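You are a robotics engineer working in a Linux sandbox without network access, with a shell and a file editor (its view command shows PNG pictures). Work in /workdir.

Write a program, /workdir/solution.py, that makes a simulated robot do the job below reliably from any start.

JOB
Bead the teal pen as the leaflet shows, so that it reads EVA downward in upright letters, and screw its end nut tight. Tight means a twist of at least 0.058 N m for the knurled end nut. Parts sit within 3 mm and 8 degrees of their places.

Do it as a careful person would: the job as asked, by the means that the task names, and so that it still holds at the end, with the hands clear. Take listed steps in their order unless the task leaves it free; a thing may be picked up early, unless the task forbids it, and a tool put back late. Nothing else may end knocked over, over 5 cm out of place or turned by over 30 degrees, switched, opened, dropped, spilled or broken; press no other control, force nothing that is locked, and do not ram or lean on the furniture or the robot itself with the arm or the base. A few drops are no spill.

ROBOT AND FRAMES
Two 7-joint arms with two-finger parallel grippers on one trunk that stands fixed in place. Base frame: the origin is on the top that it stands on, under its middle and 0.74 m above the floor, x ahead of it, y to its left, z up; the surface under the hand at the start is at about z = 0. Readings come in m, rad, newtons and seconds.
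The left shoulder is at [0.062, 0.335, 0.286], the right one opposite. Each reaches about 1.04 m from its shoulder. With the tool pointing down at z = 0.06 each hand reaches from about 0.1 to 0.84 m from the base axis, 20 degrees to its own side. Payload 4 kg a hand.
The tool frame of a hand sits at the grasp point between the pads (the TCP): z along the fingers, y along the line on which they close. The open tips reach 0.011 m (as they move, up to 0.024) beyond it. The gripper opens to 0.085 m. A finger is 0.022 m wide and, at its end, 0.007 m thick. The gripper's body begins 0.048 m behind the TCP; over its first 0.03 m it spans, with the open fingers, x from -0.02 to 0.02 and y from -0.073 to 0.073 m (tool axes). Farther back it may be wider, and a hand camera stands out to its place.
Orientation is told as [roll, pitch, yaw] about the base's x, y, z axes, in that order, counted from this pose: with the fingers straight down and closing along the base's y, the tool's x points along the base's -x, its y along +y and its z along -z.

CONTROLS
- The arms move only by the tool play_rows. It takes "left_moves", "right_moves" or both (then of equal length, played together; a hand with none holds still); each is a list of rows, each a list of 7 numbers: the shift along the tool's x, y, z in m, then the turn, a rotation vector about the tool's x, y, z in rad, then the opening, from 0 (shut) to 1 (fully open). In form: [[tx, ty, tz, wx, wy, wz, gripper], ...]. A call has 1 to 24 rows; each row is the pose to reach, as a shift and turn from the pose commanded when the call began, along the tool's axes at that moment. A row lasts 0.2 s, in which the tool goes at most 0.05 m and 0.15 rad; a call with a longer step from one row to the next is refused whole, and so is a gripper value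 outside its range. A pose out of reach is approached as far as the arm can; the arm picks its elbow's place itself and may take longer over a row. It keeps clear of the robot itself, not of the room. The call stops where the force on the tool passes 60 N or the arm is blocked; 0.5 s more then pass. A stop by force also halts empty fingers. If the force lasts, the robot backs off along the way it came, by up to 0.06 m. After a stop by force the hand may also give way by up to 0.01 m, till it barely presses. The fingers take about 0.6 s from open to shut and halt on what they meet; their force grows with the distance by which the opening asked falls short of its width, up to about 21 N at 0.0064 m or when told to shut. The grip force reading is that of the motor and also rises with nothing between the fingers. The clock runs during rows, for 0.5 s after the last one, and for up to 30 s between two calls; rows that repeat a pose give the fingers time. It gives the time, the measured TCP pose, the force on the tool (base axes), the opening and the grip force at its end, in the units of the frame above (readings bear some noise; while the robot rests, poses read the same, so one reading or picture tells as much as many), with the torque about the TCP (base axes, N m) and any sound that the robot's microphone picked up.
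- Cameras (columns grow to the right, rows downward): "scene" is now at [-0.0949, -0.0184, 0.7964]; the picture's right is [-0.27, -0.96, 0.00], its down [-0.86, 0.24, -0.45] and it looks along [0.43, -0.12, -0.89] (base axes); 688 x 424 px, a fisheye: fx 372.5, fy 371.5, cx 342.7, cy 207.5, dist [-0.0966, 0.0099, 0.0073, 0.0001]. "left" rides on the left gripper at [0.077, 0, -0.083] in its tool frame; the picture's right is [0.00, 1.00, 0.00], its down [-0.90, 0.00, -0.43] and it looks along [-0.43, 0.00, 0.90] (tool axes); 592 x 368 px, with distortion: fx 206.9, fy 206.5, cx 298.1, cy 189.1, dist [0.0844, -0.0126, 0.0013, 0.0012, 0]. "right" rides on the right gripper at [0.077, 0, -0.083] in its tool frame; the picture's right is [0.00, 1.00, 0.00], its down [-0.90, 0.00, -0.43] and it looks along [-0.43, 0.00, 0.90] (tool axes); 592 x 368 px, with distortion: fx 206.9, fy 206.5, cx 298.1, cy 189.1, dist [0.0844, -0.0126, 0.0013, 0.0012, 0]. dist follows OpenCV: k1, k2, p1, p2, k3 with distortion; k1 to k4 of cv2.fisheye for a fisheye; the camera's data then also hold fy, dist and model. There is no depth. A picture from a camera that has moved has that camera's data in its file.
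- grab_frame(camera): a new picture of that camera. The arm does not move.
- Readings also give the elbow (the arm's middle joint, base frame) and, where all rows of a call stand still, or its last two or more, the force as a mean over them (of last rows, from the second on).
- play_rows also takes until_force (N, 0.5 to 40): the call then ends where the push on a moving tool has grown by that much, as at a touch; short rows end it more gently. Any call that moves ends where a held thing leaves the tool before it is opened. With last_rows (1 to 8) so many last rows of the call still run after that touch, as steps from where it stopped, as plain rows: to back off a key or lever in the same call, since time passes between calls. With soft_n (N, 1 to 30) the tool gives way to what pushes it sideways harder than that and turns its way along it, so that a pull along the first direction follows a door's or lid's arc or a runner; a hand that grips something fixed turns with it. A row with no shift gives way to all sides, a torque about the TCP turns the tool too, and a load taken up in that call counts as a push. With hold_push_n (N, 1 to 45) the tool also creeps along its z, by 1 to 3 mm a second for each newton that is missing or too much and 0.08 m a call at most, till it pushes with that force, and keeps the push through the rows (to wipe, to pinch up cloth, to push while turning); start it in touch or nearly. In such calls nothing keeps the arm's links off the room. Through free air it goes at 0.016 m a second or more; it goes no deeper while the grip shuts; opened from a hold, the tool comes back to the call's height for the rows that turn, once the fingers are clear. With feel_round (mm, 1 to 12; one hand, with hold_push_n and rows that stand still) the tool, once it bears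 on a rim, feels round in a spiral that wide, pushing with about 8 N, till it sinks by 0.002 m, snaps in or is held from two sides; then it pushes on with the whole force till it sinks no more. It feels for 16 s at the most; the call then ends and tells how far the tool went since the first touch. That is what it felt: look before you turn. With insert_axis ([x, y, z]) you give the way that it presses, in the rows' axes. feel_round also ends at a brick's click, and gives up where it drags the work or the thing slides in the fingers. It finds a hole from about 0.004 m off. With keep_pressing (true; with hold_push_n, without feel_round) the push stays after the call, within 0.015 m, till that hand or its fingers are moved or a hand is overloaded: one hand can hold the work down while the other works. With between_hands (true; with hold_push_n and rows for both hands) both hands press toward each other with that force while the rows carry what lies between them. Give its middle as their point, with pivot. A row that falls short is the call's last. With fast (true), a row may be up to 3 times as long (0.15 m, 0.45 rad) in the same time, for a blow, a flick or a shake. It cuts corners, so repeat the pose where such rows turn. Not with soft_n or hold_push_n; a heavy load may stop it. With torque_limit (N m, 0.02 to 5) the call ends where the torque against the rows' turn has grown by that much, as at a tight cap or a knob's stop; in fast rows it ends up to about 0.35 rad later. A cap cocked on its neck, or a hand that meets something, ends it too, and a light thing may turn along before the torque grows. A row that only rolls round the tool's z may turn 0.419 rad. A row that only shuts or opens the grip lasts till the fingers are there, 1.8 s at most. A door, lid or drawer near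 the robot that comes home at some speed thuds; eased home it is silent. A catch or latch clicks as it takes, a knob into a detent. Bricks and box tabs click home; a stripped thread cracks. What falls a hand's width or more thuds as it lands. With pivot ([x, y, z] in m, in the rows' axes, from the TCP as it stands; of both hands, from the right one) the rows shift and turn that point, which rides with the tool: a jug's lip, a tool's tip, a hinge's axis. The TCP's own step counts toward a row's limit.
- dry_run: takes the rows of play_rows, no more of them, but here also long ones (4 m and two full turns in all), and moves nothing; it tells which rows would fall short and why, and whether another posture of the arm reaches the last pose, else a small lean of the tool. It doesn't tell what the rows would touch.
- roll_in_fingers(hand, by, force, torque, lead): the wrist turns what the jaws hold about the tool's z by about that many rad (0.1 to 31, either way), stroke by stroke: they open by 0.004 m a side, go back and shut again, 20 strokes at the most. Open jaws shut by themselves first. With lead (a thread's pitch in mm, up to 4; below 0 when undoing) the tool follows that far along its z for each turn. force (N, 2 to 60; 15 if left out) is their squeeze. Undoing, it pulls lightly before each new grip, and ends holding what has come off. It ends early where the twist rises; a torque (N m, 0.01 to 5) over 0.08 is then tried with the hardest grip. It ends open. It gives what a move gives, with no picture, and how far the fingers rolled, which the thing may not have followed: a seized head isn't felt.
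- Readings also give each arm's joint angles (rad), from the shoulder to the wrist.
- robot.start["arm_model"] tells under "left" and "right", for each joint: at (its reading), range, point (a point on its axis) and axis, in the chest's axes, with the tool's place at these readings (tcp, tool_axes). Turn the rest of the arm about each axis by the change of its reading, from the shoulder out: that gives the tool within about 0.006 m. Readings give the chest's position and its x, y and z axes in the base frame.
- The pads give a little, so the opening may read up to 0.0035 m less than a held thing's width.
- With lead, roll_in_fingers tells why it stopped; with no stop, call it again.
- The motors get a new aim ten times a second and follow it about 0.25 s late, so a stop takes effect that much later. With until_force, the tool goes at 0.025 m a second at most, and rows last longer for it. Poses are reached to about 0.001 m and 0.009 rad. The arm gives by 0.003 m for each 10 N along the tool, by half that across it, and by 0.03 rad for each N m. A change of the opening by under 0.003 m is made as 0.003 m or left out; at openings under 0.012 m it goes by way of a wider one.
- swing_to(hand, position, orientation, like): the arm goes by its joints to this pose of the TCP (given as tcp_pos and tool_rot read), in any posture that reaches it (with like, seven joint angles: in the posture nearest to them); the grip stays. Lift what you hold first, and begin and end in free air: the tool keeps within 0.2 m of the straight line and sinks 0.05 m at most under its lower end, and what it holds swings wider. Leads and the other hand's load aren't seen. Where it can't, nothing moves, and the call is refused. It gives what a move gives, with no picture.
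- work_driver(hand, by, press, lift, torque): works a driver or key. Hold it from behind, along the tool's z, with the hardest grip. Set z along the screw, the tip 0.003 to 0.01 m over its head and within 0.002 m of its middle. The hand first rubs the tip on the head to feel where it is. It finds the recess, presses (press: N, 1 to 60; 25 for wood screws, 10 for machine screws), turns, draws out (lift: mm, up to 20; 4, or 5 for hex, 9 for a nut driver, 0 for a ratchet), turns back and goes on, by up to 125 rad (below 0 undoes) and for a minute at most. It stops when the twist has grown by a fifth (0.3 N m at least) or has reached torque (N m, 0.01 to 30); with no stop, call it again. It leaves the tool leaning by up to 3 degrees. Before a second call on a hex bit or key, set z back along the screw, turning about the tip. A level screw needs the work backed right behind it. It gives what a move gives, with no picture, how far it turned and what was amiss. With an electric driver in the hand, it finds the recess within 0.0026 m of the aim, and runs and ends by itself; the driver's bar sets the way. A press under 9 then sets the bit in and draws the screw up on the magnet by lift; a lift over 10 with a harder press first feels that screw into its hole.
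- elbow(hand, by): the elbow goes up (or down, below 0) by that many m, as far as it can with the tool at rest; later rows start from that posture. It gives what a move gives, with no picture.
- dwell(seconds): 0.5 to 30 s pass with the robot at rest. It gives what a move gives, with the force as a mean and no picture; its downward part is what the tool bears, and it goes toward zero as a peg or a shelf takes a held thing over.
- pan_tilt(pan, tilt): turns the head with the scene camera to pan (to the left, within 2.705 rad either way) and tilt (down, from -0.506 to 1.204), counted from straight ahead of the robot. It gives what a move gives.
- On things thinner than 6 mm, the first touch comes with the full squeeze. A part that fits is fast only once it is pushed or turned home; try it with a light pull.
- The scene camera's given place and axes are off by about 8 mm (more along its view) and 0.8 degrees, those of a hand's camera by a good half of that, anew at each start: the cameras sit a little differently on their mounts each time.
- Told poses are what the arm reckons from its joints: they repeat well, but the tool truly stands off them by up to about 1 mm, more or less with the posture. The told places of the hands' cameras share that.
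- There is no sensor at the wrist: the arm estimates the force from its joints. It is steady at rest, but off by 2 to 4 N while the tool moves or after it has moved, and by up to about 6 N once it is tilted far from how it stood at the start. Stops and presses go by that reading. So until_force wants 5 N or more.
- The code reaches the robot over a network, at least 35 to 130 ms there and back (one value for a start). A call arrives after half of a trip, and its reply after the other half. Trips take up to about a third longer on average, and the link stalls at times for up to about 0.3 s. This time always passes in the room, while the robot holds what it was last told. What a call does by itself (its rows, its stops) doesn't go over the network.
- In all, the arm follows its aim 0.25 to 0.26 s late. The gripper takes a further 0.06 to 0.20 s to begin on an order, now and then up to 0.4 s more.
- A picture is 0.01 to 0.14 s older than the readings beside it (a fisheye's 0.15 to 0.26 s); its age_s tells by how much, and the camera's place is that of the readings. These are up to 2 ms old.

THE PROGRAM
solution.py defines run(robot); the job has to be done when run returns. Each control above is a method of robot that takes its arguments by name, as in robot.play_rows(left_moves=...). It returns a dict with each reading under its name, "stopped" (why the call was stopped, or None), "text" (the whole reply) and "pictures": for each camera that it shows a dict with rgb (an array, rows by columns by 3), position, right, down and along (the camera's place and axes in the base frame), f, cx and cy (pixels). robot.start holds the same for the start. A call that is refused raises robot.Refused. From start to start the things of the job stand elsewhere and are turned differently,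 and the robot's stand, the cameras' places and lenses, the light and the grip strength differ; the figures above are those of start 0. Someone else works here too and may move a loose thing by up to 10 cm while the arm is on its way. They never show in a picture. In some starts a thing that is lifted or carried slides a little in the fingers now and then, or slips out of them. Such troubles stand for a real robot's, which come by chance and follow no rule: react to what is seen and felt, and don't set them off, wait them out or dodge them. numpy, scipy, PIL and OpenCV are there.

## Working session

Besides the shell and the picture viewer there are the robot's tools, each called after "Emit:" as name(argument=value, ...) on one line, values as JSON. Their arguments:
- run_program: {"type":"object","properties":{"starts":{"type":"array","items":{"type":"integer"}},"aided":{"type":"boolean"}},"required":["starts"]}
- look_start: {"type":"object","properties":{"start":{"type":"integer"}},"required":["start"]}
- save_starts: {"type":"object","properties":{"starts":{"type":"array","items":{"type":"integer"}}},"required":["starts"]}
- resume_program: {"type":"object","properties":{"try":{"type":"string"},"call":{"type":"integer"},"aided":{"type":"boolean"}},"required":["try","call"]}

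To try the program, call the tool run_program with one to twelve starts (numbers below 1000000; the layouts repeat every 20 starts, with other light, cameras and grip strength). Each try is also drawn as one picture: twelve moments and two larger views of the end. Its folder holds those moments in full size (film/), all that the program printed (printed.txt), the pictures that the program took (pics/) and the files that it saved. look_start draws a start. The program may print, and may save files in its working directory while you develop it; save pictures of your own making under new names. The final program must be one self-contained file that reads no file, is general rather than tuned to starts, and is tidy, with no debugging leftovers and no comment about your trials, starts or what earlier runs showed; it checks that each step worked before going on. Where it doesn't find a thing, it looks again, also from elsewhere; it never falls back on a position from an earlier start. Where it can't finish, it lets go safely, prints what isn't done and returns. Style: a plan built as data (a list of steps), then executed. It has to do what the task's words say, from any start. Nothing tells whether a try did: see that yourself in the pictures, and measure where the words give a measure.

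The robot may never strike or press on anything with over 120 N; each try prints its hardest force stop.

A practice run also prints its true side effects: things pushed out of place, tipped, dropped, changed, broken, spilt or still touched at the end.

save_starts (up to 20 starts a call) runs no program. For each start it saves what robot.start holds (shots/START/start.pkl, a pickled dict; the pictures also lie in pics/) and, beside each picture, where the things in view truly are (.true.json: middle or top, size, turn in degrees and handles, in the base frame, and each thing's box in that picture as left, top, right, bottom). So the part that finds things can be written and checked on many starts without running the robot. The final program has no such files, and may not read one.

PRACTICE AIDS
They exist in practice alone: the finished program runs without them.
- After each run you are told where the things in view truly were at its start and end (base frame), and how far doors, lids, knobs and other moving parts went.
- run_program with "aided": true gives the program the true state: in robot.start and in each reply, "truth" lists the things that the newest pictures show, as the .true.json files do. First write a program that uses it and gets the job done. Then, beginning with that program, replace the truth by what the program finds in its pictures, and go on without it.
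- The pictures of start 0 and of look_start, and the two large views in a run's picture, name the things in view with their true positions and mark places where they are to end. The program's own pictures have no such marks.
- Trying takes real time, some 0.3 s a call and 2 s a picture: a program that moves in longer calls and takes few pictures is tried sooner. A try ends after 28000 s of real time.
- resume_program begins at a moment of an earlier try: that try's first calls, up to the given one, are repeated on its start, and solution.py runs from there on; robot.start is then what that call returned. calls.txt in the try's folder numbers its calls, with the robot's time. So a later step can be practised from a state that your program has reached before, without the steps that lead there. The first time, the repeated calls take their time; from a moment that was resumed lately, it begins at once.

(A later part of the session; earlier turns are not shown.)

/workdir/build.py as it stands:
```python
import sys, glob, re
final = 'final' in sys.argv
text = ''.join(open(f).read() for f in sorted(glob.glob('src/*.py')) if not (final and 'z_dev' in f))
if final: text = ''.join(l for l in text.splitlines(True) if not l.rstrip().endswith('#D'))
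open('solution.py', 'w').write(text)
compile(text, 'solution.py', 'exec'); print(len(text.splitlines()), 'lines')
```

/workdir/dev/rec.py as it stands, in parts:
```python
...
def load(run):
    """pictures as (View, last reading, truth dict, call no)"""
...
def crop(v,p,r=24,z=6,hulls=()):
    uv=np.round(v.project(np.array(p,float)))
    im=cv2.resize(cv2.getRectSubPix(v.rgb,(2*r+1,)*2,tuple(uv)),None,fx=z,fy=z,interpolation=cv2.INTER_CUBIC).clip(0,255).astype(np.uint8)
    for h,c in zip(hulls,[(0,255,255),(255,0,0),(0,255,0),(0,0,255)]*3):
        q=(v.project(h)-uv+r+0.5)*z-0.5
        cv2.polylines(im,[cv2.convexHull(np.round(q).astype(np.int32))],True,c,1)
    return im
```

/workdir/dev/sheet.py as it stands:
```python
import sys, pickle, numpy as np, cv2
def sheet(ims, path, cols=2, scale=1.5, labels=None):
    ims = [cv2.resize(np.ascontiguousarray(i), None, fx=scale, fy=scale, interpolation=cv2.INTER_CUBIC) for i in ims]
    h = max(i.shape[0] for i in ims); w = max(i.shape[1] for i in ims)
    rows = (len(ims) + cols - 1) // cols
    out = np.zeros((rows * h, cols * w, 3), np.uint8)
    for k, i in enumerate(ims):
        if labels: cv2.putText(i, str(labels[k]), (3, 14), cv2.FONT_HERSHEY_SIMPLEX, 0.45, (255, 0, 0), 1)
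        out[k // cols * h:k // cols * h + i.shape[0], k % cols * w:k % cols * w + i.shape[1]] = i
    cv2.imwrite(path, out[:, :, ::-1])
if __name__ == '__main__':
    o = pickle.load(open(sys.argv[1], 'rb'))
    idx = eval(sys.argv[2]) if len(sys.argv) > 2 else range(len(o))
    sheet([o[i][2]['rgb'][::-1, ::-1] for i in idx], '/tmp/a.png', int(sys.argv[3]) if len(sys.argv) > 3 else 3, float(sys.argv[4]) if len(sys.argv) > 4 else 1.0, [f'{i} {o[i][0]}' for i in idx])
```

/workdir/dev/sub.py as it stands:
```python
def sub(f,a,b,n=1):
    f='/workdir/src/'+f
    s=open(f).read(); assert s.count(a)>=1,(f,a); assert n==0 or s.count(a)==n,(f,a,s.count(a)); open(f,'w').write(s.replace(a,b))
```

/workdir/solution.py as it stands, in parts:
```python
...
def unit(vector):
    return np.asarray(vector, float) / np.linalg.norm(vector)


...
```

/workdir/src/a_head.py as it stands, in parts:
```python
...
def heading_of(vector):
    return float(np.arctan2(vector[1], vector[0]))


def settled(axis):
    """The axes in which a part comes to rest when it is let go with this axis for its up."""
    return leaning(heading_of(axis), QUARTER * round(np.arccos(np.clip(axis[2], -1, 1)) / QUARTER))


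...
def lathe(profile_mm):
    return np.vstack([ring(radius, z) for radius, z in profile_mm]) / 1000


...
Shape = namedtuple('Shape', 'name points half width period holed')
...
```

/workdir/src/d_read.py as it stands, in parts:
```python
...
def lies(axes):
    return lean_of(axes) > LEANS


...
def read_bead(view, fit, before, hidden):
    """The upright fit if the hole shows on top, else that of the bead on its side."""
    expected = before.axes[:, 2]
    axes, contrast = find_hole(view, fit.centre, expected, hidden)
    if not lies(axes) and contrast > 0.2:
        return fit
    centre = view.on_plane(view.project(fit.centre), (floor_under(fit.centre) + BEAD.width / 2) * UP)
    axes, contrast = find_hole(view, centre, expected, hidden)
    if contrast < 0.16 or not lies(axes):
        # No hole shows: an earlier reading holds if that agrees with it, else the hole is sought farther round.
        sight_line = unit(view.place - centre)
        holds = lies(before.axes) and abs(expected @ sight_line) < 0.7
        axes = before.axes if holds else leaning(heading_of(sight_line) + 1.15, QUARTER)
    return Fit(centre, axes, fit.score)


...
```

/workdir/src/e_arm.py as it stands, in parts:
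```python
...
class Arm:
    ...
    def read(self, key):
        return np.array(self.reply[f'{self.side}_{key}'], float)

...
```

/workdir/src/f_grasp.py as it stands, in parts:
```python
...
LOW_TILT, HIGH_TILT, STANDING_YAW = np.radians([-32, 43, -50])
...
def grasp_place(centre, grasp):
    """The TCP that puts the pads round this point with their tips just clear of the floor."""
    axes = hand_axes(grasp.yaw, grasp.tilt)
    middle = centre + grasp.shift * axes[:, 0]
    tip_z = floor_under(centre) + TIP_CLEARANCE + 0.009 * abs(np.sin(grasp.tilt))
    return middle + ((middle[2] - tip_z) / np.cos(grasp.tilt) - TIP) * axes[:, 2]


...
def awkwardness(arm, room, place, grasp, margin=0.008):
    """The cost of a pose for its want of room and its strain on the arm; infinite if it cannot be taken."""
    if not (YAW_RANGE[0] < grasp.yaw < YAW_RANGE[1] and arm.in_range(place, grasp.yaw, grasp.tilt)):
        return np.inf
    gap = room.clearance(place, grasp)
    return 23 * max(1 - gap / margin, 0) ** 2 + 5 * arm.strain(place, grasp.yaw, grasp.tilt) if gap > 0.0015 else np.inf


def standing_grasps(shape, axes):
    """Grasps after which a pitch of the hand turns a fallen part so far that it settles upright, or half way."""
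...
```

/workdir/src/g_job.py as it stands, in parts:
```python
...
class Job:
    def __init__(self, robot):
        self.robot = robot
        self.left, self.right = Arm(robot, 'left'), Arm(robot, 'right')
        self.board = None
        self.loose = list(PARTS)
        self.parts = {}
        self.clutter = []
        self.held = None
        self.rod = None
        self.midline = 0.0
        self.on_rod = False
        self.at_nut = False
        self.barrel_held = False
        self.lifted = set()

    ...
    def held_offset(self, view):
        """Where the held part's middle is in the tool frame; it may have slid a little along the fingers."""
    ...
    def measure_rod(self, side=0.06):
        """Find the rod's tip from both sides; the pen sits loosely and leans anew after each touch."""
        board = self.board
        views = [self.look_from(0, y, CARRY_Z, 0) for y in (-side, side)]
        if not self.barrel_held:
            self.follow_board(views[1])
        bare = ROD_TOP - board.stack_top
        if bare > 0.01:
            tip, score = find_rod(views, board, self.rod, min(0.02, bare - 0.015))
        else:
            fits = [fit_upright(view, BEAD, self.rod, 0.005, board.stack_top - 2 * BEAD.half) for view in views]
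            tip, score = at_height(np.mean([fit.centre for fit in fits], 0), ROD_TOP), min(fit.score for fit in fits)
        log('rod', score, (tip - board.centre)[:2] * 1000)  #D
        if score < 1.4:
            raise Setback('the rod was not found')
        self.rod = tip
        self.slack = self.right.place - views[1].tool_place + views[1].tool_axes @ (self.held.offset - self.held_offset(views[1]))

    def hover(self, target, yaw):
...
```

View /workdir/runs/025_start53/film.png

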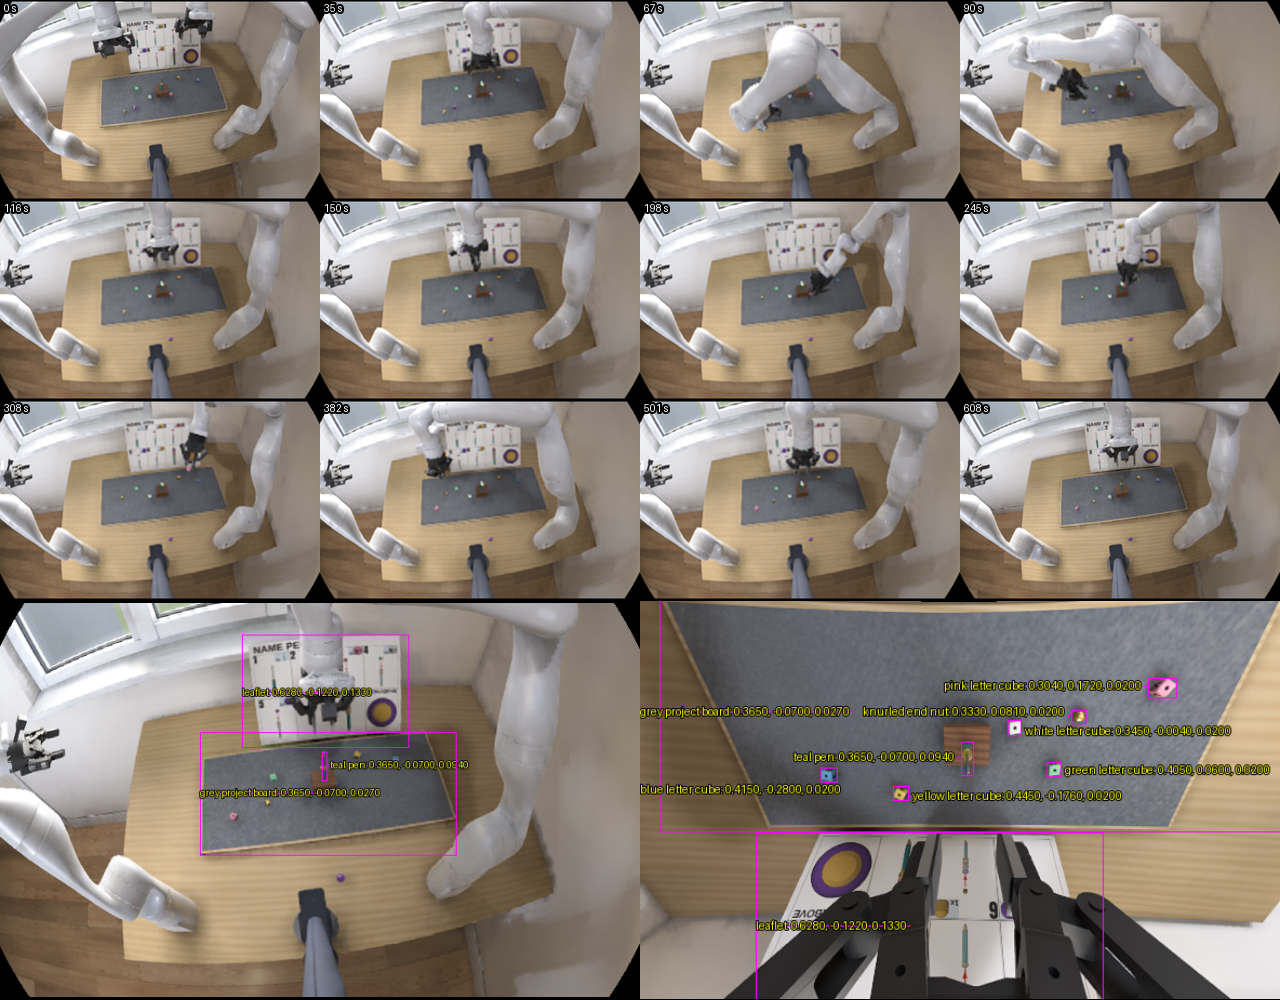

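```bash
cd /workdir && for s in 53 61 64 72 77 66; do echo == $s; grep -A5 -m1 -e ' on block' runs/025_start$s/log.txt | grep -v -e letter | cut -c1-130; done; echo; awk '/STAND purple/{f=1} f' runs/025_start72/log.txt | grep -v -e ' block ' -e stock | cut -c1-110 | head -50
cat > /tmp/a1.py <<'E'
exec(open('/workdir/dev/rec.py').read())
P,rec=load('025_start72')
ims=[];lab=[]
for p in range(len(P)-24,len(P)):
    v,last,T,c=P[p]
    t=T.get('purple')
    if t is None: continue
    ims.append(crop(v,t['centre'],26,3));lab.append(f"{p} {t.get('tilt')} {np.degrees(heading_of(v.place-t['centre'])):.0f}")
sheet(ims,'/tmp/s.png',8,1,lab)
E
python3 /tmp/a1.py
```

```text
== 53
c91 p26 t146 on block 0 []
c91 p26 t146 >>> lay: the purple bead was not found
c94 p27 t153 block 1.955 [-0.1875 0.1955]
c94 p27 t153 stock ye0 pi1 wh0 gr0 bl0 en0 6
c98 p27 t160 grasp end nut [-1.27 -0.56 -0.00 0.03 0.00 1.31] [0.2795 0.1327 0.0195]
c99 p28 t160 nut 2.055 1.752
== 61
c99 p22 t180 on block 9 [(np.float64(3.11), [0.329, -0.055, 0.062]), (np.float64(3.11), [0.329, -0.055, 0.062]), (np.float64(3.12)
c103 p22 t188 grasp pink V cube [-2.27 -0.40 0.01 0.03 0.00 0.00] [0.3296 -0.0542 0.062]
c104 p23 t188 close 3.212 misfit 0.1522 moved [0.4504 0.0466] [50.64 0.00]
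c107 p24 t190 close 2.87 misfit 6.977 moved [-0.3711 -0.0988] [49.64 0.00]
== 64
c158 p32 t264 on block 9 [(np.float64(2.84), [0.352, -0.003, 0.062]), (np.float64(2.86), [0.352, -0.003, 0.062]), (np.float64(2.98
c162 p32 t274 grasp pink V cube [-0.88 -0.40 0.01 0.03 0.00 0.00] [0.3522 -0.0027 0.062]
c163 p33 t274 close 2.888 misfit 0.8938 moved [-0.5588 0.5222] [39.29 0.00]
c166 p34 t277 close 2.712 misfit 3.291 moved [0.2121 -0.1956] [39.53 0.00]
== 72
c121 p27 t203 on block 11 [(np.float64(2.34), [0.38, 0.05, 0.062]), (np.float64(2.35), [0.38, 0.05, 0.062]), (np.float64(2.37), [0
c125 p27 t210 grasp pink V cube [-2.25 -0.40 0.01 0.03 0.00 0.00] [0.38 0.0493 0.062]
c126 p28 t210 close 2.598 misfit 1.692 moved [0.2497 0.1546] [50.59 0.00]
c129 p29 t213 close 2.335 misfit 16.46 moved [0.77 1.39] [49.53 0.00]
== 77
c107 p24 t177 on block 8 [(np.float64(2.17), [0.381, 0.061, 0.062]), (np.float64(2.34), [0.381, 0.06, 0.062]), (np.float64(2.34), 
c111 p24 t187 grasp pink V cube [-0.90 0.60 -0.01 0.03 0.00 0.00] [0.3813 0.061 0.062]
c112 p25 t187 close 2.811 misfit 0.7539 moved [-0.1424 -0.4368] [38.37 0.00]
c115 p26 t190 close 2.877 misfit 2.45 moved [-0.0959 0.3298] [37.77 0.00]
== 66
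c239 p51 t317 on block 7 [(np.float64(2.69), [0.331, -0.049, 0.062]), (np.float64(2.69), [0.331, -0.049, 0.062]), (np.float64(1.63
c243 p51 t325 grasp pink V cube [-2.41 -0.40 0.01 0.03 0.00 0.00] [0.3313 -0.0492 0.062]
c244 p52 t325 close 3.11 misfit 3.54 moved [-0.0234 -0.1273] [41.90 0.00]
c247 p53 t328 close 2.768 misfit 11.26 moved [-0.0171 -0.1779] [42.13 0.00]

c212 p42 t337 STAND purple bead
c217 p43 t343 grasp purple bead [-0.52 0.00 0.00 0.04 1.00 0.00] [0.3078 0.1792 0.021]
c218 p44 t343 hole 0.09401 upright 0
c218 p44 t343 hole 0.09305 upright 0
c218 p44 t343 close 1.85 misfit 0.2674 moved [-0.91 0.78] [-144.09 90.00]
c222 p44 t348 grasp purple bead [-0.5236 0 0 0.038 0 0] [0.3069 0.18 0.022]
c223 p45 t348 hole 0.09706 upright 0
c223 p45 t348 hole 0.09881 upright 0
c223 p45 t348 close 1.861 misfit 0.2857 moved [0.636 -0.6593] [-144.09 90.00]
c226 p46 t351 hole 0.3122 upright 0
c226 p46 t351 hole 0.3086 upright 0
c226 p46 t351 close 1.931 misfit 0.4467 moved [-0.89 0.67] [133.95 72.00]
c230 p46 t356 grasp purple bead [-0.5236 0 0 0.038 0 0] [0.3066 0.18 0.022]
c231 p47 t356 hole 0.07385 upright 0
c231 p47 t356 hole 0.07291 upright 0
c231 p47 t356 close 1.868 misfit 0.09295 moved [0.6877 -0.4535] [-144.09 90.00]
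c235 p47 t361 grasp purple bead [-0.5236 0 0 0.038 0 0] [0.3073 0.1795 0.022]
c236 p48 t361 hole 0.07889 upright 0
c236 p48 t361 hole 0.07658 upright 0
c236 p48 t361 close 1.845 misfit 0.238 moved [-0.0758 0.0215] [-144.09 90.00]
c239 p49 t364 hole 0.2473 upright 0
c239 p49 t364 hole 0.2441 upright 0
c239 p49 t364 close 1.931 misfit 0.4351 moved [-0.5023 0.3156] [132.86 68.00]
c243 p49 t370 grasp purple bead [-0.5236 0 0 0.038 0 0] [0.3067 0.1799 0.022]
c244 p50 t370 hole 0.088 upright 0
c244 p50 t370 hole 0.08734 upright 0
c244 p50 t370 close 1.859 misfit 0.1238 moved [0.6991 -0.2492] [-143.65 90.00]
c248 p50 t375 grasp purple bead [-0.5236 0 0 0.038 0 0] [0.3074 0.1796 0.022]
c249 p51 t375 hole 0.04765 upright 0
c249 p51 t375 hole 0.04622 upright 0
c249 p51 t375 close 1.865 misfit 0.257 moved [-0.318 -0.1196] [-143.65 90.00]
c252 p52 t378 hole 0.3108 upright 0
c252 p52 t378 hole 0.3121 upright 0
c252 p52 t378 close 1.919 misfit 0.3586 moved [-0.471 0.4236] [132.86 68.00]
c252 p52 t378 >>> fetch: the fingers did not get round the purple bead
c258 p53 t387 grasp purple bead [-0.52 0.00 0.00 0.04 1.00 0.00] [0.3091 0.1799 0.021]
c259 p54 t387 hole 0.08356 upright 0
c259 p54 t387 hole 0.07921 upright 0
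c259 p54 t387 close 1.866 misfit 0.1545 moved [-1.80 -0.50] [-144.31 90.00]
c263 p54 t391 grasp purple bead [-0.5236 0 0 0.038 0 0] [0.3073 0.1795 0.022]
c264 p55 t391 hole 0.08094 upright 0
c264 p55 t391 hole 0.08027 upright 0
c264 p55 t391 close 1.877 misfit 0.3174 moved [0.2387 -0.0733] [-144.31 90.00]
c267 p56 t394 hole 0.2632 upright 0
c267 p56 t394 hole 0.262 upright 0
c267 p56 t394 close 1.954 misfit 0.6342 moved [-0.94 0.41] [132.86 68.00]
c271 p56 t400 grasp purple bead [-0.5236 0 0 0.038 0 0] [0.3066 0.1798 0.022]
c272 p57 t400 hole 0.08073 upright 0
c272 p57 t400 hole 0.07592 upright 0
c272 p57 t400 close 1.86 misfit 0.1651 moved [0.6772 -0.0968] [-143.44 90.00]
```

View /tmp/s.png

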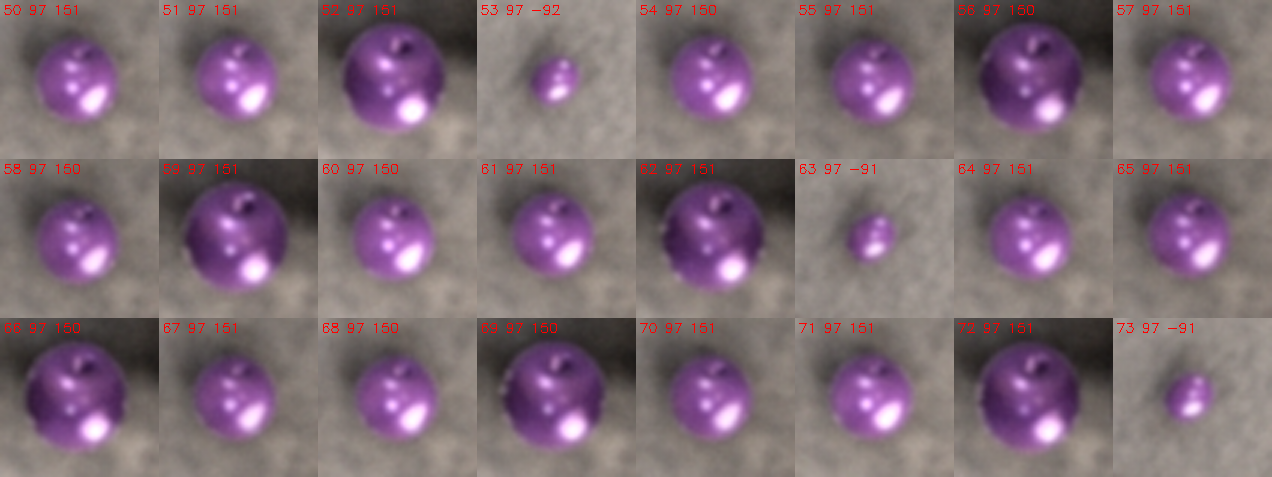

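```bash
cd /workdir && cat > /tmp/ed.py <<'E'
exec(open('/workdir/dev/sub.py').read())
sub('d_read.py','''        # No hole shows: an earlier reading holds if that agrees with it, else the hole is sought farther round.
        sight_line = unit(view.place - centre)
        holds = lies(before.axes) and abs(expected @ sight_line) < 0.7
''','''        # No hole shows: an earlier reading holds unless this view is low and faces it; then seek farther round.
        sight_line = unit(view.place - centre)
        holds = lies(before.axes) and abs(expected[:2] @ sight_line[:2]) < 0.65
''')
sub('g_job.py','''        self.midline = 0.0
''','''        self.midline = 0.0
        self.slack = np.zeros(3)
''')
sub('g_job.py','''        self.slack = self.right.place - views[1].tool_place + views[1].tool_axes @ (self.held.offset - self.held_offset(views[1]))
''','''        slid = self.held.offset - self.held_offset(views[1])
        self.slack = self.right.place - views[1].tool_place + views[1].tool_axes @ slid
''')
E
python3 /tmp/ed.py; python3 build.py final; python3 -m pyflakes solution.py 2>&1 | head; awk 'length>120{print FILENAME": "FNR": "length}' src/*.py | while read l; do f=${l%%:*}; n=$(echo $l | cut -d: -f2); sed -n "${n// /}p" $f | grep -v '#D' ; done
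```

```text
1443 lines
python3.13: No module named pyflakes
NUT = Shape('nut', lathe([(6.8, -7.5), (6.8, 3.2), (6.2, 4.9), (4.7, 6.3), (2.5, 7.2), (0.1, 7.5)]), 0.0075, 0.0137, 0, 0)
    rated = [] if upright else [(abs(grasp.yaw - STANDING_YAW) - 12, grasp) for grasp in standing_grasps(shape, fit.axes)]
            cost = (slack < 0.01) + 0.4 * abs(yaw + 0.5) + 6 * (not square) + 4 * abs(tilt) + 160 * abs(shift) + 6 * askew
                cost += min(awkwardness(arm, room, grasp_place(spot, then), then, 0.024) + 3 * abs(then.yaw - STANDING_YAW)
    if isinstance(a, (np.ndarray, list)) and len(a) and isinstance(a[0], (float, np.floating)): return '[' + ' '.join(f'{x:.4g}' if abs(x) < 1 and abs(a[0]) < 1 and max(map(abs, a)) < 0.7 else f'{x:.2f}' for x in np.round(a, 4)) + ']'
                extra = [x for x in r['text'].split('\n') if not x.startswith(('left_', 'right_', 'chest', 'head', 'time', 'left joints', 'right joints', 'stopped: the push'))]
```

```bash
cd /workdir && cat > /tmp/ed.py <<'E'
exec(open('/workdir/dev/sub.py').read())
sub('a_head.py','''NUT = Shape('nut', lathe([(6.8, -7.5), (6.8, 3.2), (6.2, 4.9), (4.7, 6.3), (2.5, 7.2), (0.1, 7.5)]), 0.0075, 0.0137, 0, 0)
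''','''NUT = Shape('nut', lathe([(6.8, -7.5), (6.8, 3.2), (6.2, 4.9), (4.7, 6.3), (2.5, 7.2), (0.1, 7.5)]),
            0.0075, 0.0137, 0, 0)
''')
sub('f_grasp.py','''    rated = [] if upright else [(abs(grasp.yaw - STANDING_YAW) - 12, grasp) for grasp in standing_grasps(shape, fit.axes)]
''','''    standing = [] if upright else standing_grasps(shape, fit.axes)
    rated = [(abs(grasp.yaw - STANDING_YAW) - 12, grasp) for grasp in standing]
''')
sub('f_grasp.py','''            cost = (slack < 0.01) + 0.4 * abs(yaw + 0.5) + 6 * (not square) + 4 * abs(tilt) + 160 * abs(shift) + 6 * askew
''','''            cost = ((slack < 0.01) + 0.4 * abs(yaw + 0.5) + 6 * (not square)
                    + 4 * abs(tilt) + 160 * abs(shift) + 6 * askew)
''')
sub('f_grasp.py','''                cost += min(awkwardness(arm, room, grasp_place(spot, then), then, 0.024) + 3 * abs(then.yaw - STANDING_YAW)
                            for then in standing_grasps(shape, settled(axis)))
''','''                cost += min(awkwardness(arm, room, grasp_place(spot, then), then, 0.024)
                            + 3 * abs(then.yaw - STANDING_YAW) for then in standing_grasps(shape, settled(axis)))
''')
E
python3 /tmp/ed.py; python3 build.py; rm -rf /tmp/src_026; cp -r src /tmp/src_026
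```

```text
1514 lines
```

Emit:
run_program(starts=[68,75,82,83,85,86,87,92,93,94,95,96], aided=true)

```text
start 68: the program ran to its end; ended at 846 s after 437 calls; force stops 0; side effects: none; picture: runs/026_start68/film.png
truly, at the start (base frame, m): yellow letter cube middle [0.309, 0.195, 0.02], turned 66.0 degrees; pink letter cube middle [0.292, 0.125, 0.02], turned 46.0 degrees; white letter cube middle [0.383, 0.051, 0.02], turned 57.0 degrees; purple focal bead middle [0.22, 0.186, 0.021], turned -30.0 degrees; knurled end nut middle [0.174, 0.213, 0.02], turned -39.0 degrees; teal pen middle [0.315, 0.03, 0.094], turned -90.0 degrees; leaflet middle [0.58, 0.017, 0.133], turned -91.0 degrees; grey project board middle [0.315, 0.03, 0.027], turned -90.0 degrees; green letter cube middle [0.355, 0.16, 0.02], turned -82.0 degrees; blue letter cube middle [0.365, -0.18, 0.02], turned -104.0 degrees; second window handle middle [0.729, 0.506, 0.637], turned to 0.0 degrees (shut 0.0, open 90.0)
truly, at the end (base frame, m): yellow letter cube middle [0.314, 0.027, 0.108], turned 174.0 degrees; pink letter cube middle [0.313, 0.027, 0.124], turned 90.0 degrees; white letter cube middle [0.313, 0.026, 0.14], turned 180.0 degrees; purple focal bead middle [0.313, 0.025, 0.157], turned -62.0 degrees; knurled end nut middle [0.313, 0.025, 0.173], turned 120.0 degrees; teal pen middle [0.314, 0.028, 0.094], turned -62.0 degrees; blue letter cube middle [0.365, -0.18, 0.02], turned -104.0 degrees; leaflet middle [0.58, 0.017, 0.133], turned -91.0 degrees; grey project board middle [0.315, 0.03, 0.027], turned -90.0 degrees; green letter cube middle [0.355, 0.16, 0.02], turned -82.0 degrees; second window handle middle [0.729, 0.506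, 0.637], turned to 0.0 degrees (shut 0.0, open 90.0)
truly, parts that move: second window handle turns from 0 (shut) to 90 (open) degrees: 0 at the start, 0 to 0 on the way, 0 at the end
thread the A: the yellow A cube is no longer where it was seen
thread the E: the right arm was stopped: the held thing left the tool
thread the E: the white E cube slid in the fingers
thread the E: the right arm was stopped: the held thing left the tool
tighten the nut: the nut does not come tight
tighten the nut: the nut does not come tight
line up the letters: the cubes did not turn into line
line up the letters: the cubes did not turn into line
line up the letters: the cubes did not turn into line
line up the letters: the cubes did not turn into line
line up the letters: the cubes did not turn into line
line up the letters: the cubes did not turn into line
Done.

start 75: the program ran to its end; ended at 840 s after 491 calls; force stops 0; side effects: none; picture: runs/026_start75/film.png
truly, at the start (base frame, m): yellow letter cube middle [0.358, 0.137, 0.02], turned 150.0 degrees; pink letter cube middle [0.343, -0.001, 0.02], turned -128.0 degrees; white letter cube middle [0.438, 0.155, 0.02], turned 48.0 degrees; purple focal bead middle [0.295, 0.218, 0.021], turned -79.0 degrees; knurled end nut middle [0.288, -0.145, 0.02], turned -140.0 degrees; teal pen middle [0.365, 0.08, 0.094], turned -90.0 degrees; blue letter cube middle [0.415, -0.13, 0.02], turned -104.0 degrees; leaflet middle [0.627, 0.077, 0.133], turned -89.0 degrees; green letter cube middle [0.405, 0.21, 0.02], turned -82.0 degrees; grey project board middle [0.365, 0.08, 0.027], turned -90.0 degrees
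truly, at the end (base frame, m): yellow letter cube middle [0.365, 0.083, 0.108], turned -178.0 degrees; pink letter cube middle [0.365, 0.083, 0.124], turned -89.0 degrees; white letter cube middle [0.365, 0.084, 0.14], turned 91.0 degrees; purple focal bead middle [0.365, 0.084, 0.157], turned -48.0 degrees; knurled end nut middle [0.364, 0.085, 0.173], turned 111.0 degrees; teal pen middle [0.365, 0.082, 0.094], turned -91.0 degrees; blue letter cube middle [0.415, -0.13, 0.02], turned -104.0 degrees; grey project board middle [0.365, 0.08, 0.027], turned -90.0 degrees; leaflet middle [0.627, 0.077, 0.133], turned -89.0 degrees
thread the V: the right arm was stopped: the held thing left the tool
start the end nut: the right arm was stopped: the held thing left the tool
start the end nut: the right arm was stopped: the held thing left the tool
start the end nut: the right arm was stopped: the held thing left the tool
Done.

start 82: the program ran to its end; ended at 597 s after 316 calls; force stops 0; side effects: none; picture: runs/026_start82/film.png
truly, at the start (base frame, m): yellow letter cube middle [0.412, 0.056, 0.02], turned 175.0 degrees; pink letter cube middle [0.321, 0.081, 0.02], turned 123.0 degrees; white letter cube middle [0.446, -0.127, 0.02], turned -96.0 degrees; purple focal bead middle [0.291, 0.213, 0.021], turned 57.0 degrees; knurled end nut middle [0.23, -0.038, 0.02], turned -41.0 degrees; green letter cube middle [0.405, 0.21, 0.02], turned -82.0 degrees; teal pen middle [0.365, 0.08, 0.094], turned -90.0 degrees; blue letter cube middle [0.415, -0.13, 0.02], turned -104.0 degrees; grey project board middle [0.365, 0.08, 0.027], turned -90.0 degrees; leaflet middle [0.633, 0.097, 0.133], turned -90.0 degrees
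truly, at the end (base frame, m): yellow letter cube middle [0.366, 0.079, 0.108], turned -179.0 degrees; pink letter cube middle [0.366, 0.078, 0.124], turned 91.0 degrees; white letter cube middle [0.366, 0.077, 0.14], turned -88.0 degrees; purple focal bead middle [0.366, 0.076, 0.157], turned 67.0 degrees; knurled end nut middle [0.366, 0.076, 0.173], turned -25.0 degrees; teal pen middle [0.366, 0.079, 0.094], turned -87.0 degrees; blue letter cube middle [0.415, -0.13, 0.02], turned -104.0 degrees; grey project board middle [0.365, 0.08, 0.027], turned -90.0 degrees; leaflet middle [0.633, 0.097, 0.133], turned -90.0 degrees
thread the A: the yellow A cube is no longer where it was seen
thread the A: the right arm was stopped: the held thing left the tool
thread the V: the pink V cube slid in the fingers
clear the hands: the right arm was stopped: the held thing left the tool
Done.

start 83: the program ran to its end; ended at 445 s after 201 calls; force stops 0; side effects: none; picture: runs/026_start83/film.png
truly, at the start (base frame, m): yellow letter cube middle [0.278, 0.183, 0.02], turned -127.0 degrees; pink letter cube middle [0.407, 0.034, 0.02], turned 52.0 degrees; white letter cube middle [0.42, -0.071, 0.02], turned 169.0 degrees; purple focal bead middle [0.244, 0.121, 0.021], turned 89.0 degrees; knurled end nut middle [0.207, -0.039, 0.02], turned 81.0 degrees; teal pen middle [0.315, 0.03, 0.094], turned -90.0 degrees; green letter cube middle [0.355, 0.16, 0.02], turned -82.0 degrees; blue letter cube middle [0.365, -0.18, 0.02], turned -104.0 degrees; leaflet middle [0.573, 0.03, 0.133], turned -90.0 degrees; grey project board middle [0.315, 0.03, 0.027], turned -90.0 degrees
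truly, at the end (base frame, m): yellow letter cube middle [0.317, 0.031, 0.108], turned -90.0 degrees; pink letter cube middle [0.317, 0.032, 0.124], turned 180.0 degrees; white letter cube middle [0.318, 0.032, 0.14], turned 179.0 degrees; purple focal bead middle [0.318, 0.032, 0.157], turned 114.0 degrees; knurled end nut middle [0.318, 0.032, 0.173], turned 119.0 degrees; teal pen middle [0.316, 0.031, 0.094], turned -90.0 degrees; blue letter cube middle [0.365, -0.18, 0.02], turned -104.0 degrees; leaflet middle [0.573, 0.03, 0.133], turned -90.0 degrees; grey project board middle [0.315, 0.03, 0.027], turned -90.0 degrees; green letter cube middle [0.355, 0.16, 0.02], turned -82.0 degrees; second window handle middle [0.728, 0.507, 0.637], turned to 0.0 degrees (shut 0.0, open 90.0)
truly, parts that move: second window handle turns from 0 (shut) to 90 (open) degrees: 0 at the start, 0 to 0 on the way, 0 at the end
Done.

start 85: the program ran to its end; ended at 475 s after 214 calls; force stops 0; side effects: none; picture: runs/026_start85/film.png
truly, at the start (base frame, m): yellow letter cube middle [0.414, -0.075, 0.02], turned -20.0 degrees; pink letter cube middle [0.416, 0.126, 0.02], turned -28.0 degrees; white letter cube middle [0.476, -0.173, 0.02], turned -113.0 degrees; purple focal bead middle [0.301, -0.036, 0.021], turned -129.0 degrees; knurled end nut middle [0.25, 0.143, 0.02], turned -52.0 degrees; green letter cube middle [0.405, 0.06, 0.02], turned -82.0 degrees; leaflet middle [0.624, -0.017, 0.133], turned -90.0 degrees; teal pen middle [0.365, -0.07, 0.094], turned -90.0 degrees; blue letter cube middle [0.415, -0.28, 0.02], turned -104.0 degrees; grey project board middle [0.365, -0.07, 0.027], turned -90.0 degrees
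truly, at the end (base frame, m): yellow letter cube middle [0.365, -0.071, 0.108], turned 0.0 degrees; pink letter cube middle [0.365, -0.072, 0.124], turned 0.0 degrees; white letter cube middle [0.365, -0.072, 0.14], turned -92.0 degrees; purple focal bead middle [0.365, -0.072, 0.157], turned -72.0 degrees; knurled end nut middle [0.365, -0.072, 0.173], turned -30.0 degrees; teal pen middle [0.365, -0.071, 0.094], turned -89.0 degrees; grey project board middle [0.365, -0.07, 0.027], turned -90.0 degrees; green letter cube middle [0.405, 0.06, 0.02], turned -82.0 degrees; leaflet middle [0.624, -0.017, 0.133], turned -90.0 degrees; blue letter cube middle [0.415, -0.28, 0.02], turned -104.0 degrees
thread the E: the white E cube is no longer where it was seen
Done.

start 86: the program ran to its end; ended at 516 s after 363 calls; force stops 0; side effects: none; picture: runs/026_start86/film.png
truly, at the start (base frame, m): yellow letter cube middle [0.391, -0.2, 0.02], turned 180.0 degrees; pink letter cube middle [0.382, 0.111, 0.02], turned 98.0 degrees; white letter cube middle [0.334, -0.113, 0.02], turned -5.0 degrees; purple focal bead middle [0.24, -0.143, 0.021], turned 156.0 degrees; knurled end nut middle [0.208, 0.082, 0.02], turned -25.0 degrees; blue letter cube middle [0.365, -0.28, 0.02], turned -104.0 degrees; teal pen middle [0.315, -0.07, 0.094], turned -90.0 degrees; leaflet middle [0.573, -0.07, 0.133], turned -90.0 degrees; green letter cube middle [0.355, 0.06, 0.02], turned -82.0 degrees; grey project board middle [0.315, -0.07, 0.027], turned -90.0 degrees
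truly, at the end (base frame, m): yellow letter cube middle [0.315, -0.071, 0.108], turned -179.0 degrees; pink letter cube middle [0.316, -0.071, 0.124], turned -179.0 degrees; white letter cube middle [0.316, -0.072, 0.14], turned 90.0 degrees; purple focal bead middle [0.327, -0.094, 0.064], turned -87.0 degrees; knurled end nut middle [0.208, 0.082, 0.02], turned -25.0 degrees; teal pen middle [0.316, -0.071, 0.094], turned -90.0 degrees; grey project board middle [0.315, -0.07, 0.027], turned -90.0 degrees; green letter cube middle [0.355, 0.06, 0.02], turned -82.0 degrees; blue letter cube middle [0.365, -0.28, 0.02], turned -104.0 degrees; leaflet middle [0.573, -0.07, 0.133], turned -90.0 degrees
thread the A: the yellow A cube is no longer where it was seen
thread the E: the right arm was stopped: the held thing left the tool
thread the focal bead: the right arm was stopped: the held thing left the tool
thread the focal bead: the purple bead is no longer where it was seen
thread the focal bead: the purple bead is no longer where it was seen
thread the focal bead: the purple bead is no longer where it was seen
thread the focal bead: the purple bead is no longer where it was seen
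thread the focal bead: the purple bead is no longer where it was seen
thread the focal bead: the purple bead is no longer where it was seen
thread the focal bead: the purple bead is no longer where it was seen
Not done: thread the focal bead, start the end nut, run the nut down, tighten the nut, line up the letters, inspect the pen, take the hands clear

start 87: the program ran to its end; ended at 472 s after 216 calls; force stops 0; side effects: none; picture: runs/026_start87/film.png
truly, at the start (base frame, m): yellow letter cube middle [0.465, -0.143, 0.02], turned 70.0 degrees; pink letter cube middle [0.355, 0.081, 0.02], turned -164.0 degrees; white letter cube middle [0.406, -0.184, 0.02], turned -26.0 degrees; purple focal bead middle [0.242, 0.127, 0.021], turned 153.0 degrees; knurled end nut middle [0.289, -0.25, 0.02], turned 14.0 degrees; teal pen middle [0.365, -0.07, 0.094], turned -90.0 degrees; green letter cube middle [0.405, 0.06, 0.02], turned -82.0 degrees; grey project board middle [0.365, -0.07, 0.027], turned -90.0 degrees; leaflet middle [0.623, -0.07, 0.133], turned -90.0 degrees; blue letter cube middle [0.415, -0.28, 0.02], turned -104.0 degrees
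truly, at the end (base frame, m): yellow letter cube middle [0.365, -0.069, 0.108], turned 91.0 degrees; pink letter cube middle [0.364, -0.068, 0.124], turned -91.0 degrees; white letter cube middle [0.364, -0.068, 0.14], turned -1.0 degrees; purple focal bead middle [0.364, -0.067, 0.157], turned -179.0 degrees; knurled end nut middle [0.364, -0.067, 0.173], turned 31.0 degrees; teal pen middle [0.365, -0.069, 0.094], turned -89.0 degrees; grey project board middle [0.365, -0.07, 0.027], turned -90.0 degrees; green letter cube middle [0.405, 0.06, 0.02], turned -82.0 degrees; leaflet middle [0.623, -0.07, 0.133], turned -90.0 degrees; blue letter cube middle [0.415, -0.28, 0.02], turned -104.0 degrees
Done.

start 92: the program ran to its end; ended at 552 s after 256 calls; force stops 0; side effects: none; picture: runs/026_start92/film.png
truly, at the start (base frame, m): yellow letter cube middle [0.429, 0.058, 0.02], turned 84.0 degrees; pink letter cube middle [0.396, 0.128, 0.02], turned 68.0 degrees; white letter cube middle [0.364, 0.086, 0.02], turned -13.0 degrees; purple focal bead middle [0.266, 0.107, 0.021], turned 84.0 degrees; knurled end nut middle [0.293, -0.253, 0.02], turned 86.0 degrees; teal pen middle [0.365, 0.03, 0.094], turned -90.0 degrees; green letter cube middle [0.405, 0.16, 0.02], turned -82.0 degrees; blue letter cube middle [0.415, -0.18, 0.02], turned -104.0 degrees; grey project board middle [0.365, 0.03, 0.027], turned -90.0 degrees; leaflet middle [0.629, 0.049, 0.133], turned -92.0 degrees
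truly, at the end (base frame, m): yellow letter cube middle [0.365, 0.029, 0.108], turned -90.0 degrees; pink letter cube middle [0.365, 0.029, 0.124], turned 178.0 degrees; white letter cube middle [0.365, 0.029, 0.14], turned -2.0 degrees; purple focal bead middle [0.365, 0.028, 0.157], turned 110.0 degrees; knurled end nut middle [0.365, 0.028, 0.173], turned 112.0 degrees; teal pen middle [0.365, 0.029, 0.094], turned -84.0 degrees; blue letter cube middle [0.415, -0.18, 0.02], turned -104.0 degrees; grey project board middle [0.365, 0.03, 0.027], turned -90.0 degrees; leaflet middle [0.629, 0.049, 0.133], turned -92.0 degrees; green letter cube middle [0.405, 0.16, 0.02], turned -82.0 degrees
thread the E: the right arm was stopped: the held thing left the tool
Done.

start 93: the program ran to its end; ended at 725 s after 424 calls; force stops 0; side effects: none; picture: runs/026_start93/film.png
truly, at the start (base frame, m): yellow letter cube middle [0.445, -0.176, 0.02], turned 149.0 degrees; pink letter cube middle [0.345, -0.115, 0.02], turned 26.0 degrees; white letter cube middle [0.345, -0.004, 0.02], turned 98.0 degrees; purple focal bead middle [0.295, 0.079, 0.021], turned 139.0 degrees; knurled end nut middle [0.281, 0.132, 0.02], turned -70.0 degrees; teal pen middle [0.365, -0.07, 0.094], turned -90.0 degrees; green letter cube middle [0.405, 0.06, 0.02], turned -82.0 degrees; grey project board middle [0.365, -0.07, 0.027], turned -90.0 degrees; blue letter cube middle [0.415, -0.28, 0.02], turned -104.0 degrees; leaflet middle [0.628, -0.122, 0.133], turned -91.0 degrees
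truly, at the end (base frame, m): yellow letter cube middle [0.366, -0.072, 0.108], turned -178.0 degrees; pink letter cube middle [0.366, -0.072, 0.124], turned -178.0 degrees; white letter cube middle [0.366, -0.072, 0.14], turned -178.0 degrees; purple focal bead middle [0.367, -0.073, 0.157], turned 148.0 degrees; knurled end nut middle [0.367, -0.073, 0.173], turned 101.0 degrees; teal pen middle [0.366, -0.071, 0.094], turned -87.0 degrees; grey project board middle [0.365, -0.07, 0.027], turned -90.0 degrees; green letter cube middle [0.405, 0.06, 0.02], turned -82.0 degrees; leaflet middle [0.628, -0.122, 0.133], turned -91.0 degrees; blue letter cube middle [0.415, -0.28, 0.02], turned -104.0 degrees
thread the V: the right arm was stopped: the held thing left the tool
start the end nut: the right arm was stopped: the held thing left the tool
start the end nut: the right arm was stopped: the held thing left the tool
start the end nut: the right arm was stopped: the held thing left the tool
start the end nut: the right arm was stopped: the held thing left the tool
Done.

start 94: the program ran to its end; ended at 1136 s after 698 calls; force stops 0; side effects: none; picture: runs/026_start94/film.png
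truly, at the start (base frame, m): yellow letter cube middle [0.384, -0.08, 0.02], turned -114.0 degrees; pink letter cube middle [0.349, 0.135, 0.02], turned -152.0 degrees; white letter cube middle [0.419, 0.052, 0.02], turned 3.0 degrees; purple focal bead middle [0.242, -0.159, 0.021], turned -18.0 degrees; knurled end nut middle [0.302, -0.083, 0.02], turned -117.0 degrees; teal pen middle [0.365, -0.02, 0.094], turned -90.0 degrees; blue letter cube middle [0.415, -0.23, 0.02], turned -104.0 degrees; green letter cube middle [0.405, 0.11, 0.02], turned -82.0 degrees; grey project board middle [0.365, -0.02, 0.027], turned -90.0 degrees; leaflet middle [0.623, -0.02, 0.133], turned -90.0 degrees
truly, at the end (base frame, m): yellow letter cube middle [0.364, -0.018, 0.108], turned -92.0 degrees; pink letter cube middle [0.364, -0.017, 0.124], turned -93.0 degrees; white letter cube middle [0.364, -0.017, 0.14], turned 88.0 degrees; purple focal bead middle [0.364, -0.016, 0.157], turned 9.0 degrees; knurled end nut middle [0.364, -0.016, 0.173], turned -56.0 degrees; teal pen middle [0.365, -0.018, 0.094], turned -91.0 degrees; grey project board middle [0.365, -0.02, 0.027], turned -90.0 degrees; blue letter cube middle [0.415, -0.23, 0.02], turned -104.0 degrees; leaflet middle [0.623, -0.02, 0.133], turned -90.0 degrees; green letter cube middle [0.405, 0.11, 0.02], turned -82.0 degrees
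thread the E: the right arm was stopped: the held thing left the tool
thread the E: the right arm was stopped: the held thing left the tool
thread the E: the right arm was stopped: the held thing left the tool
start the end nut: the right arm was stopped: the held thing left the tool
start the end nut: the end nut is no longer where it was seen
start the end nut: the right arm fell short of a pose
clear the hands: the right arm was stopped: the held thing left the tool
start the end nut: the left arm did not get into its posture
start the end nut: the right arm was stopped: the held thing left the tool
start the end nut: the right arm was stopped: the held thing left the tool
start the end nut: the right arm was stopped: the held thing left the tool
Done.

start 95: the program ran to its end; ended at 472 s after 232 calls; force stops 0; side effects: none; picture: runs/026_start95/film.png
truly, at the start (base frame, m): yellow letter cube middle [0.358, 0.137, 0.02], turned 150.0 degrees; pink letter cube middle [0.343, -0.001, 0.02], turned -128.0 degrees; white letter cube middle [0.438, 0.155, 0.02], turned 48.0 degrees; purple focal bead middle [0.295, 0.218, 0.021], turned -79.0 degrees; knurled end nut middle [0.288, -0.145, 0.02], turned -140.0 degrees; green letter cube middle [0.405, 0.21, 0.02], turned -82.0 degrees; teal pen middle [0.365, 0.08, 0.094], turned -90.0 degrees; blue letter cube middle [0.415, -0.13, 0.02], turned -104.0 degrees; grey project board middle [0.365, 0.08, 0.027], turned -90.0 degrees; leaflet middle [0.627, 0.077, 0.133], turned -89.0 degrees
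truly, at the end (base frame, m): yellow letter cube middle [0.365, 0.078, 0.108], turned -179.0 degrees; pink letter cube middle [0.365, 0.079, 0.124], turned -88.0 degrees; white letter cube middle [0.365, 0.079, 0.14], turned 92.0 degrees; purple focal bead middle [0.365, 0.078, 0.157], turned -46.0 degrees; knurled end nut middle [0.365, 0.078, 0.173], turned -116.0 degrees; teal pen middle [0.365, 0.079, 0.094], turned -89.0 degrees; blue letter cube middle [0.415, -0.13, 0.02], turned -104.0 degrees; grey project board middle [0.365, 0.08, 0.027], turned -90.0 degrees; leaflet middle [0.627, 0.077, 0.133], turned -89.0 degrees
Done.

start 96: the program ran to its end; ended at 512 s after 369 calls; force stops 0; side effects: none; picture: runs/026_start96/film.png
truly, at the start (base frame, m): yellow letter cube middle [0.394, 0.123, 0.02], turned -136.0 degrees; pink letter cube middle [0.391, 0.157, 0.02], turned 159.0 degrees; white letter cube middle [0.358, -0.058, 0.02], turned 175.0 degrees; green letter cube middle [0.355, 0.11, 0.02], turned -82.0 degrees; leaflet middle [0.582, -0.033, 0.133], turned -90.0 degrees; blue letter cube middle [0.365, -0.23, 0.02], turned -104.0 degrees; teal pen middle [0.315, -0.02, 0.094], turned -90.0 degrees; grey project board middle [0.315, -0.02, 0.027], turned -90.0 degrees
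truly, at the end (base frame, m): yellow letter cube middle [0.318, -0.023, 0.108], turned -89.0 degrees; pink letter cube middle [0.318, -0.023, 0.124], turned -178.0 degrees; white letter cube middle [0.319, -0.024, 0.14], turned -178.0 degrees; purple focal bead middle [0.145, 0.017, 0.009], turned -23.0 degrees; knurled end nut middle [0.189, -0.125, 0.02], turned 117.0 degrees; teal pen middle [0.317, -0.022, 0.094], turned -89.0 degrees; green letter cube middle [0.355, 0.11, 0.02], turned -82.0 degrees; grey project board middle [0.315, -0.02, 0.027], turned -90.0 degrees; leaflet middle [0.582, -0.033, 0.133], turned -90.0 degrees; blue letter cube middle [0.365, -0.23, 0.02], turned -104.0 degrees
thread the focal bead: the purple bead is not on the pen
thread the focal bead: the purple bead was not found
thread the focal bead: the purple bead was not found
thread the focal bead: the purple bead was not found
thread the focal bead: the purple bead was not found
thread the focal bead: the purple bead was not found
thread the focal bead: the purple bead was not found
thread the focal bead: the purple bead was not found
Not done: thread the focal bead, start the end nut, run the nut down, tighten the nut, line up the letters, inspect the pen, take the hands clear
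```

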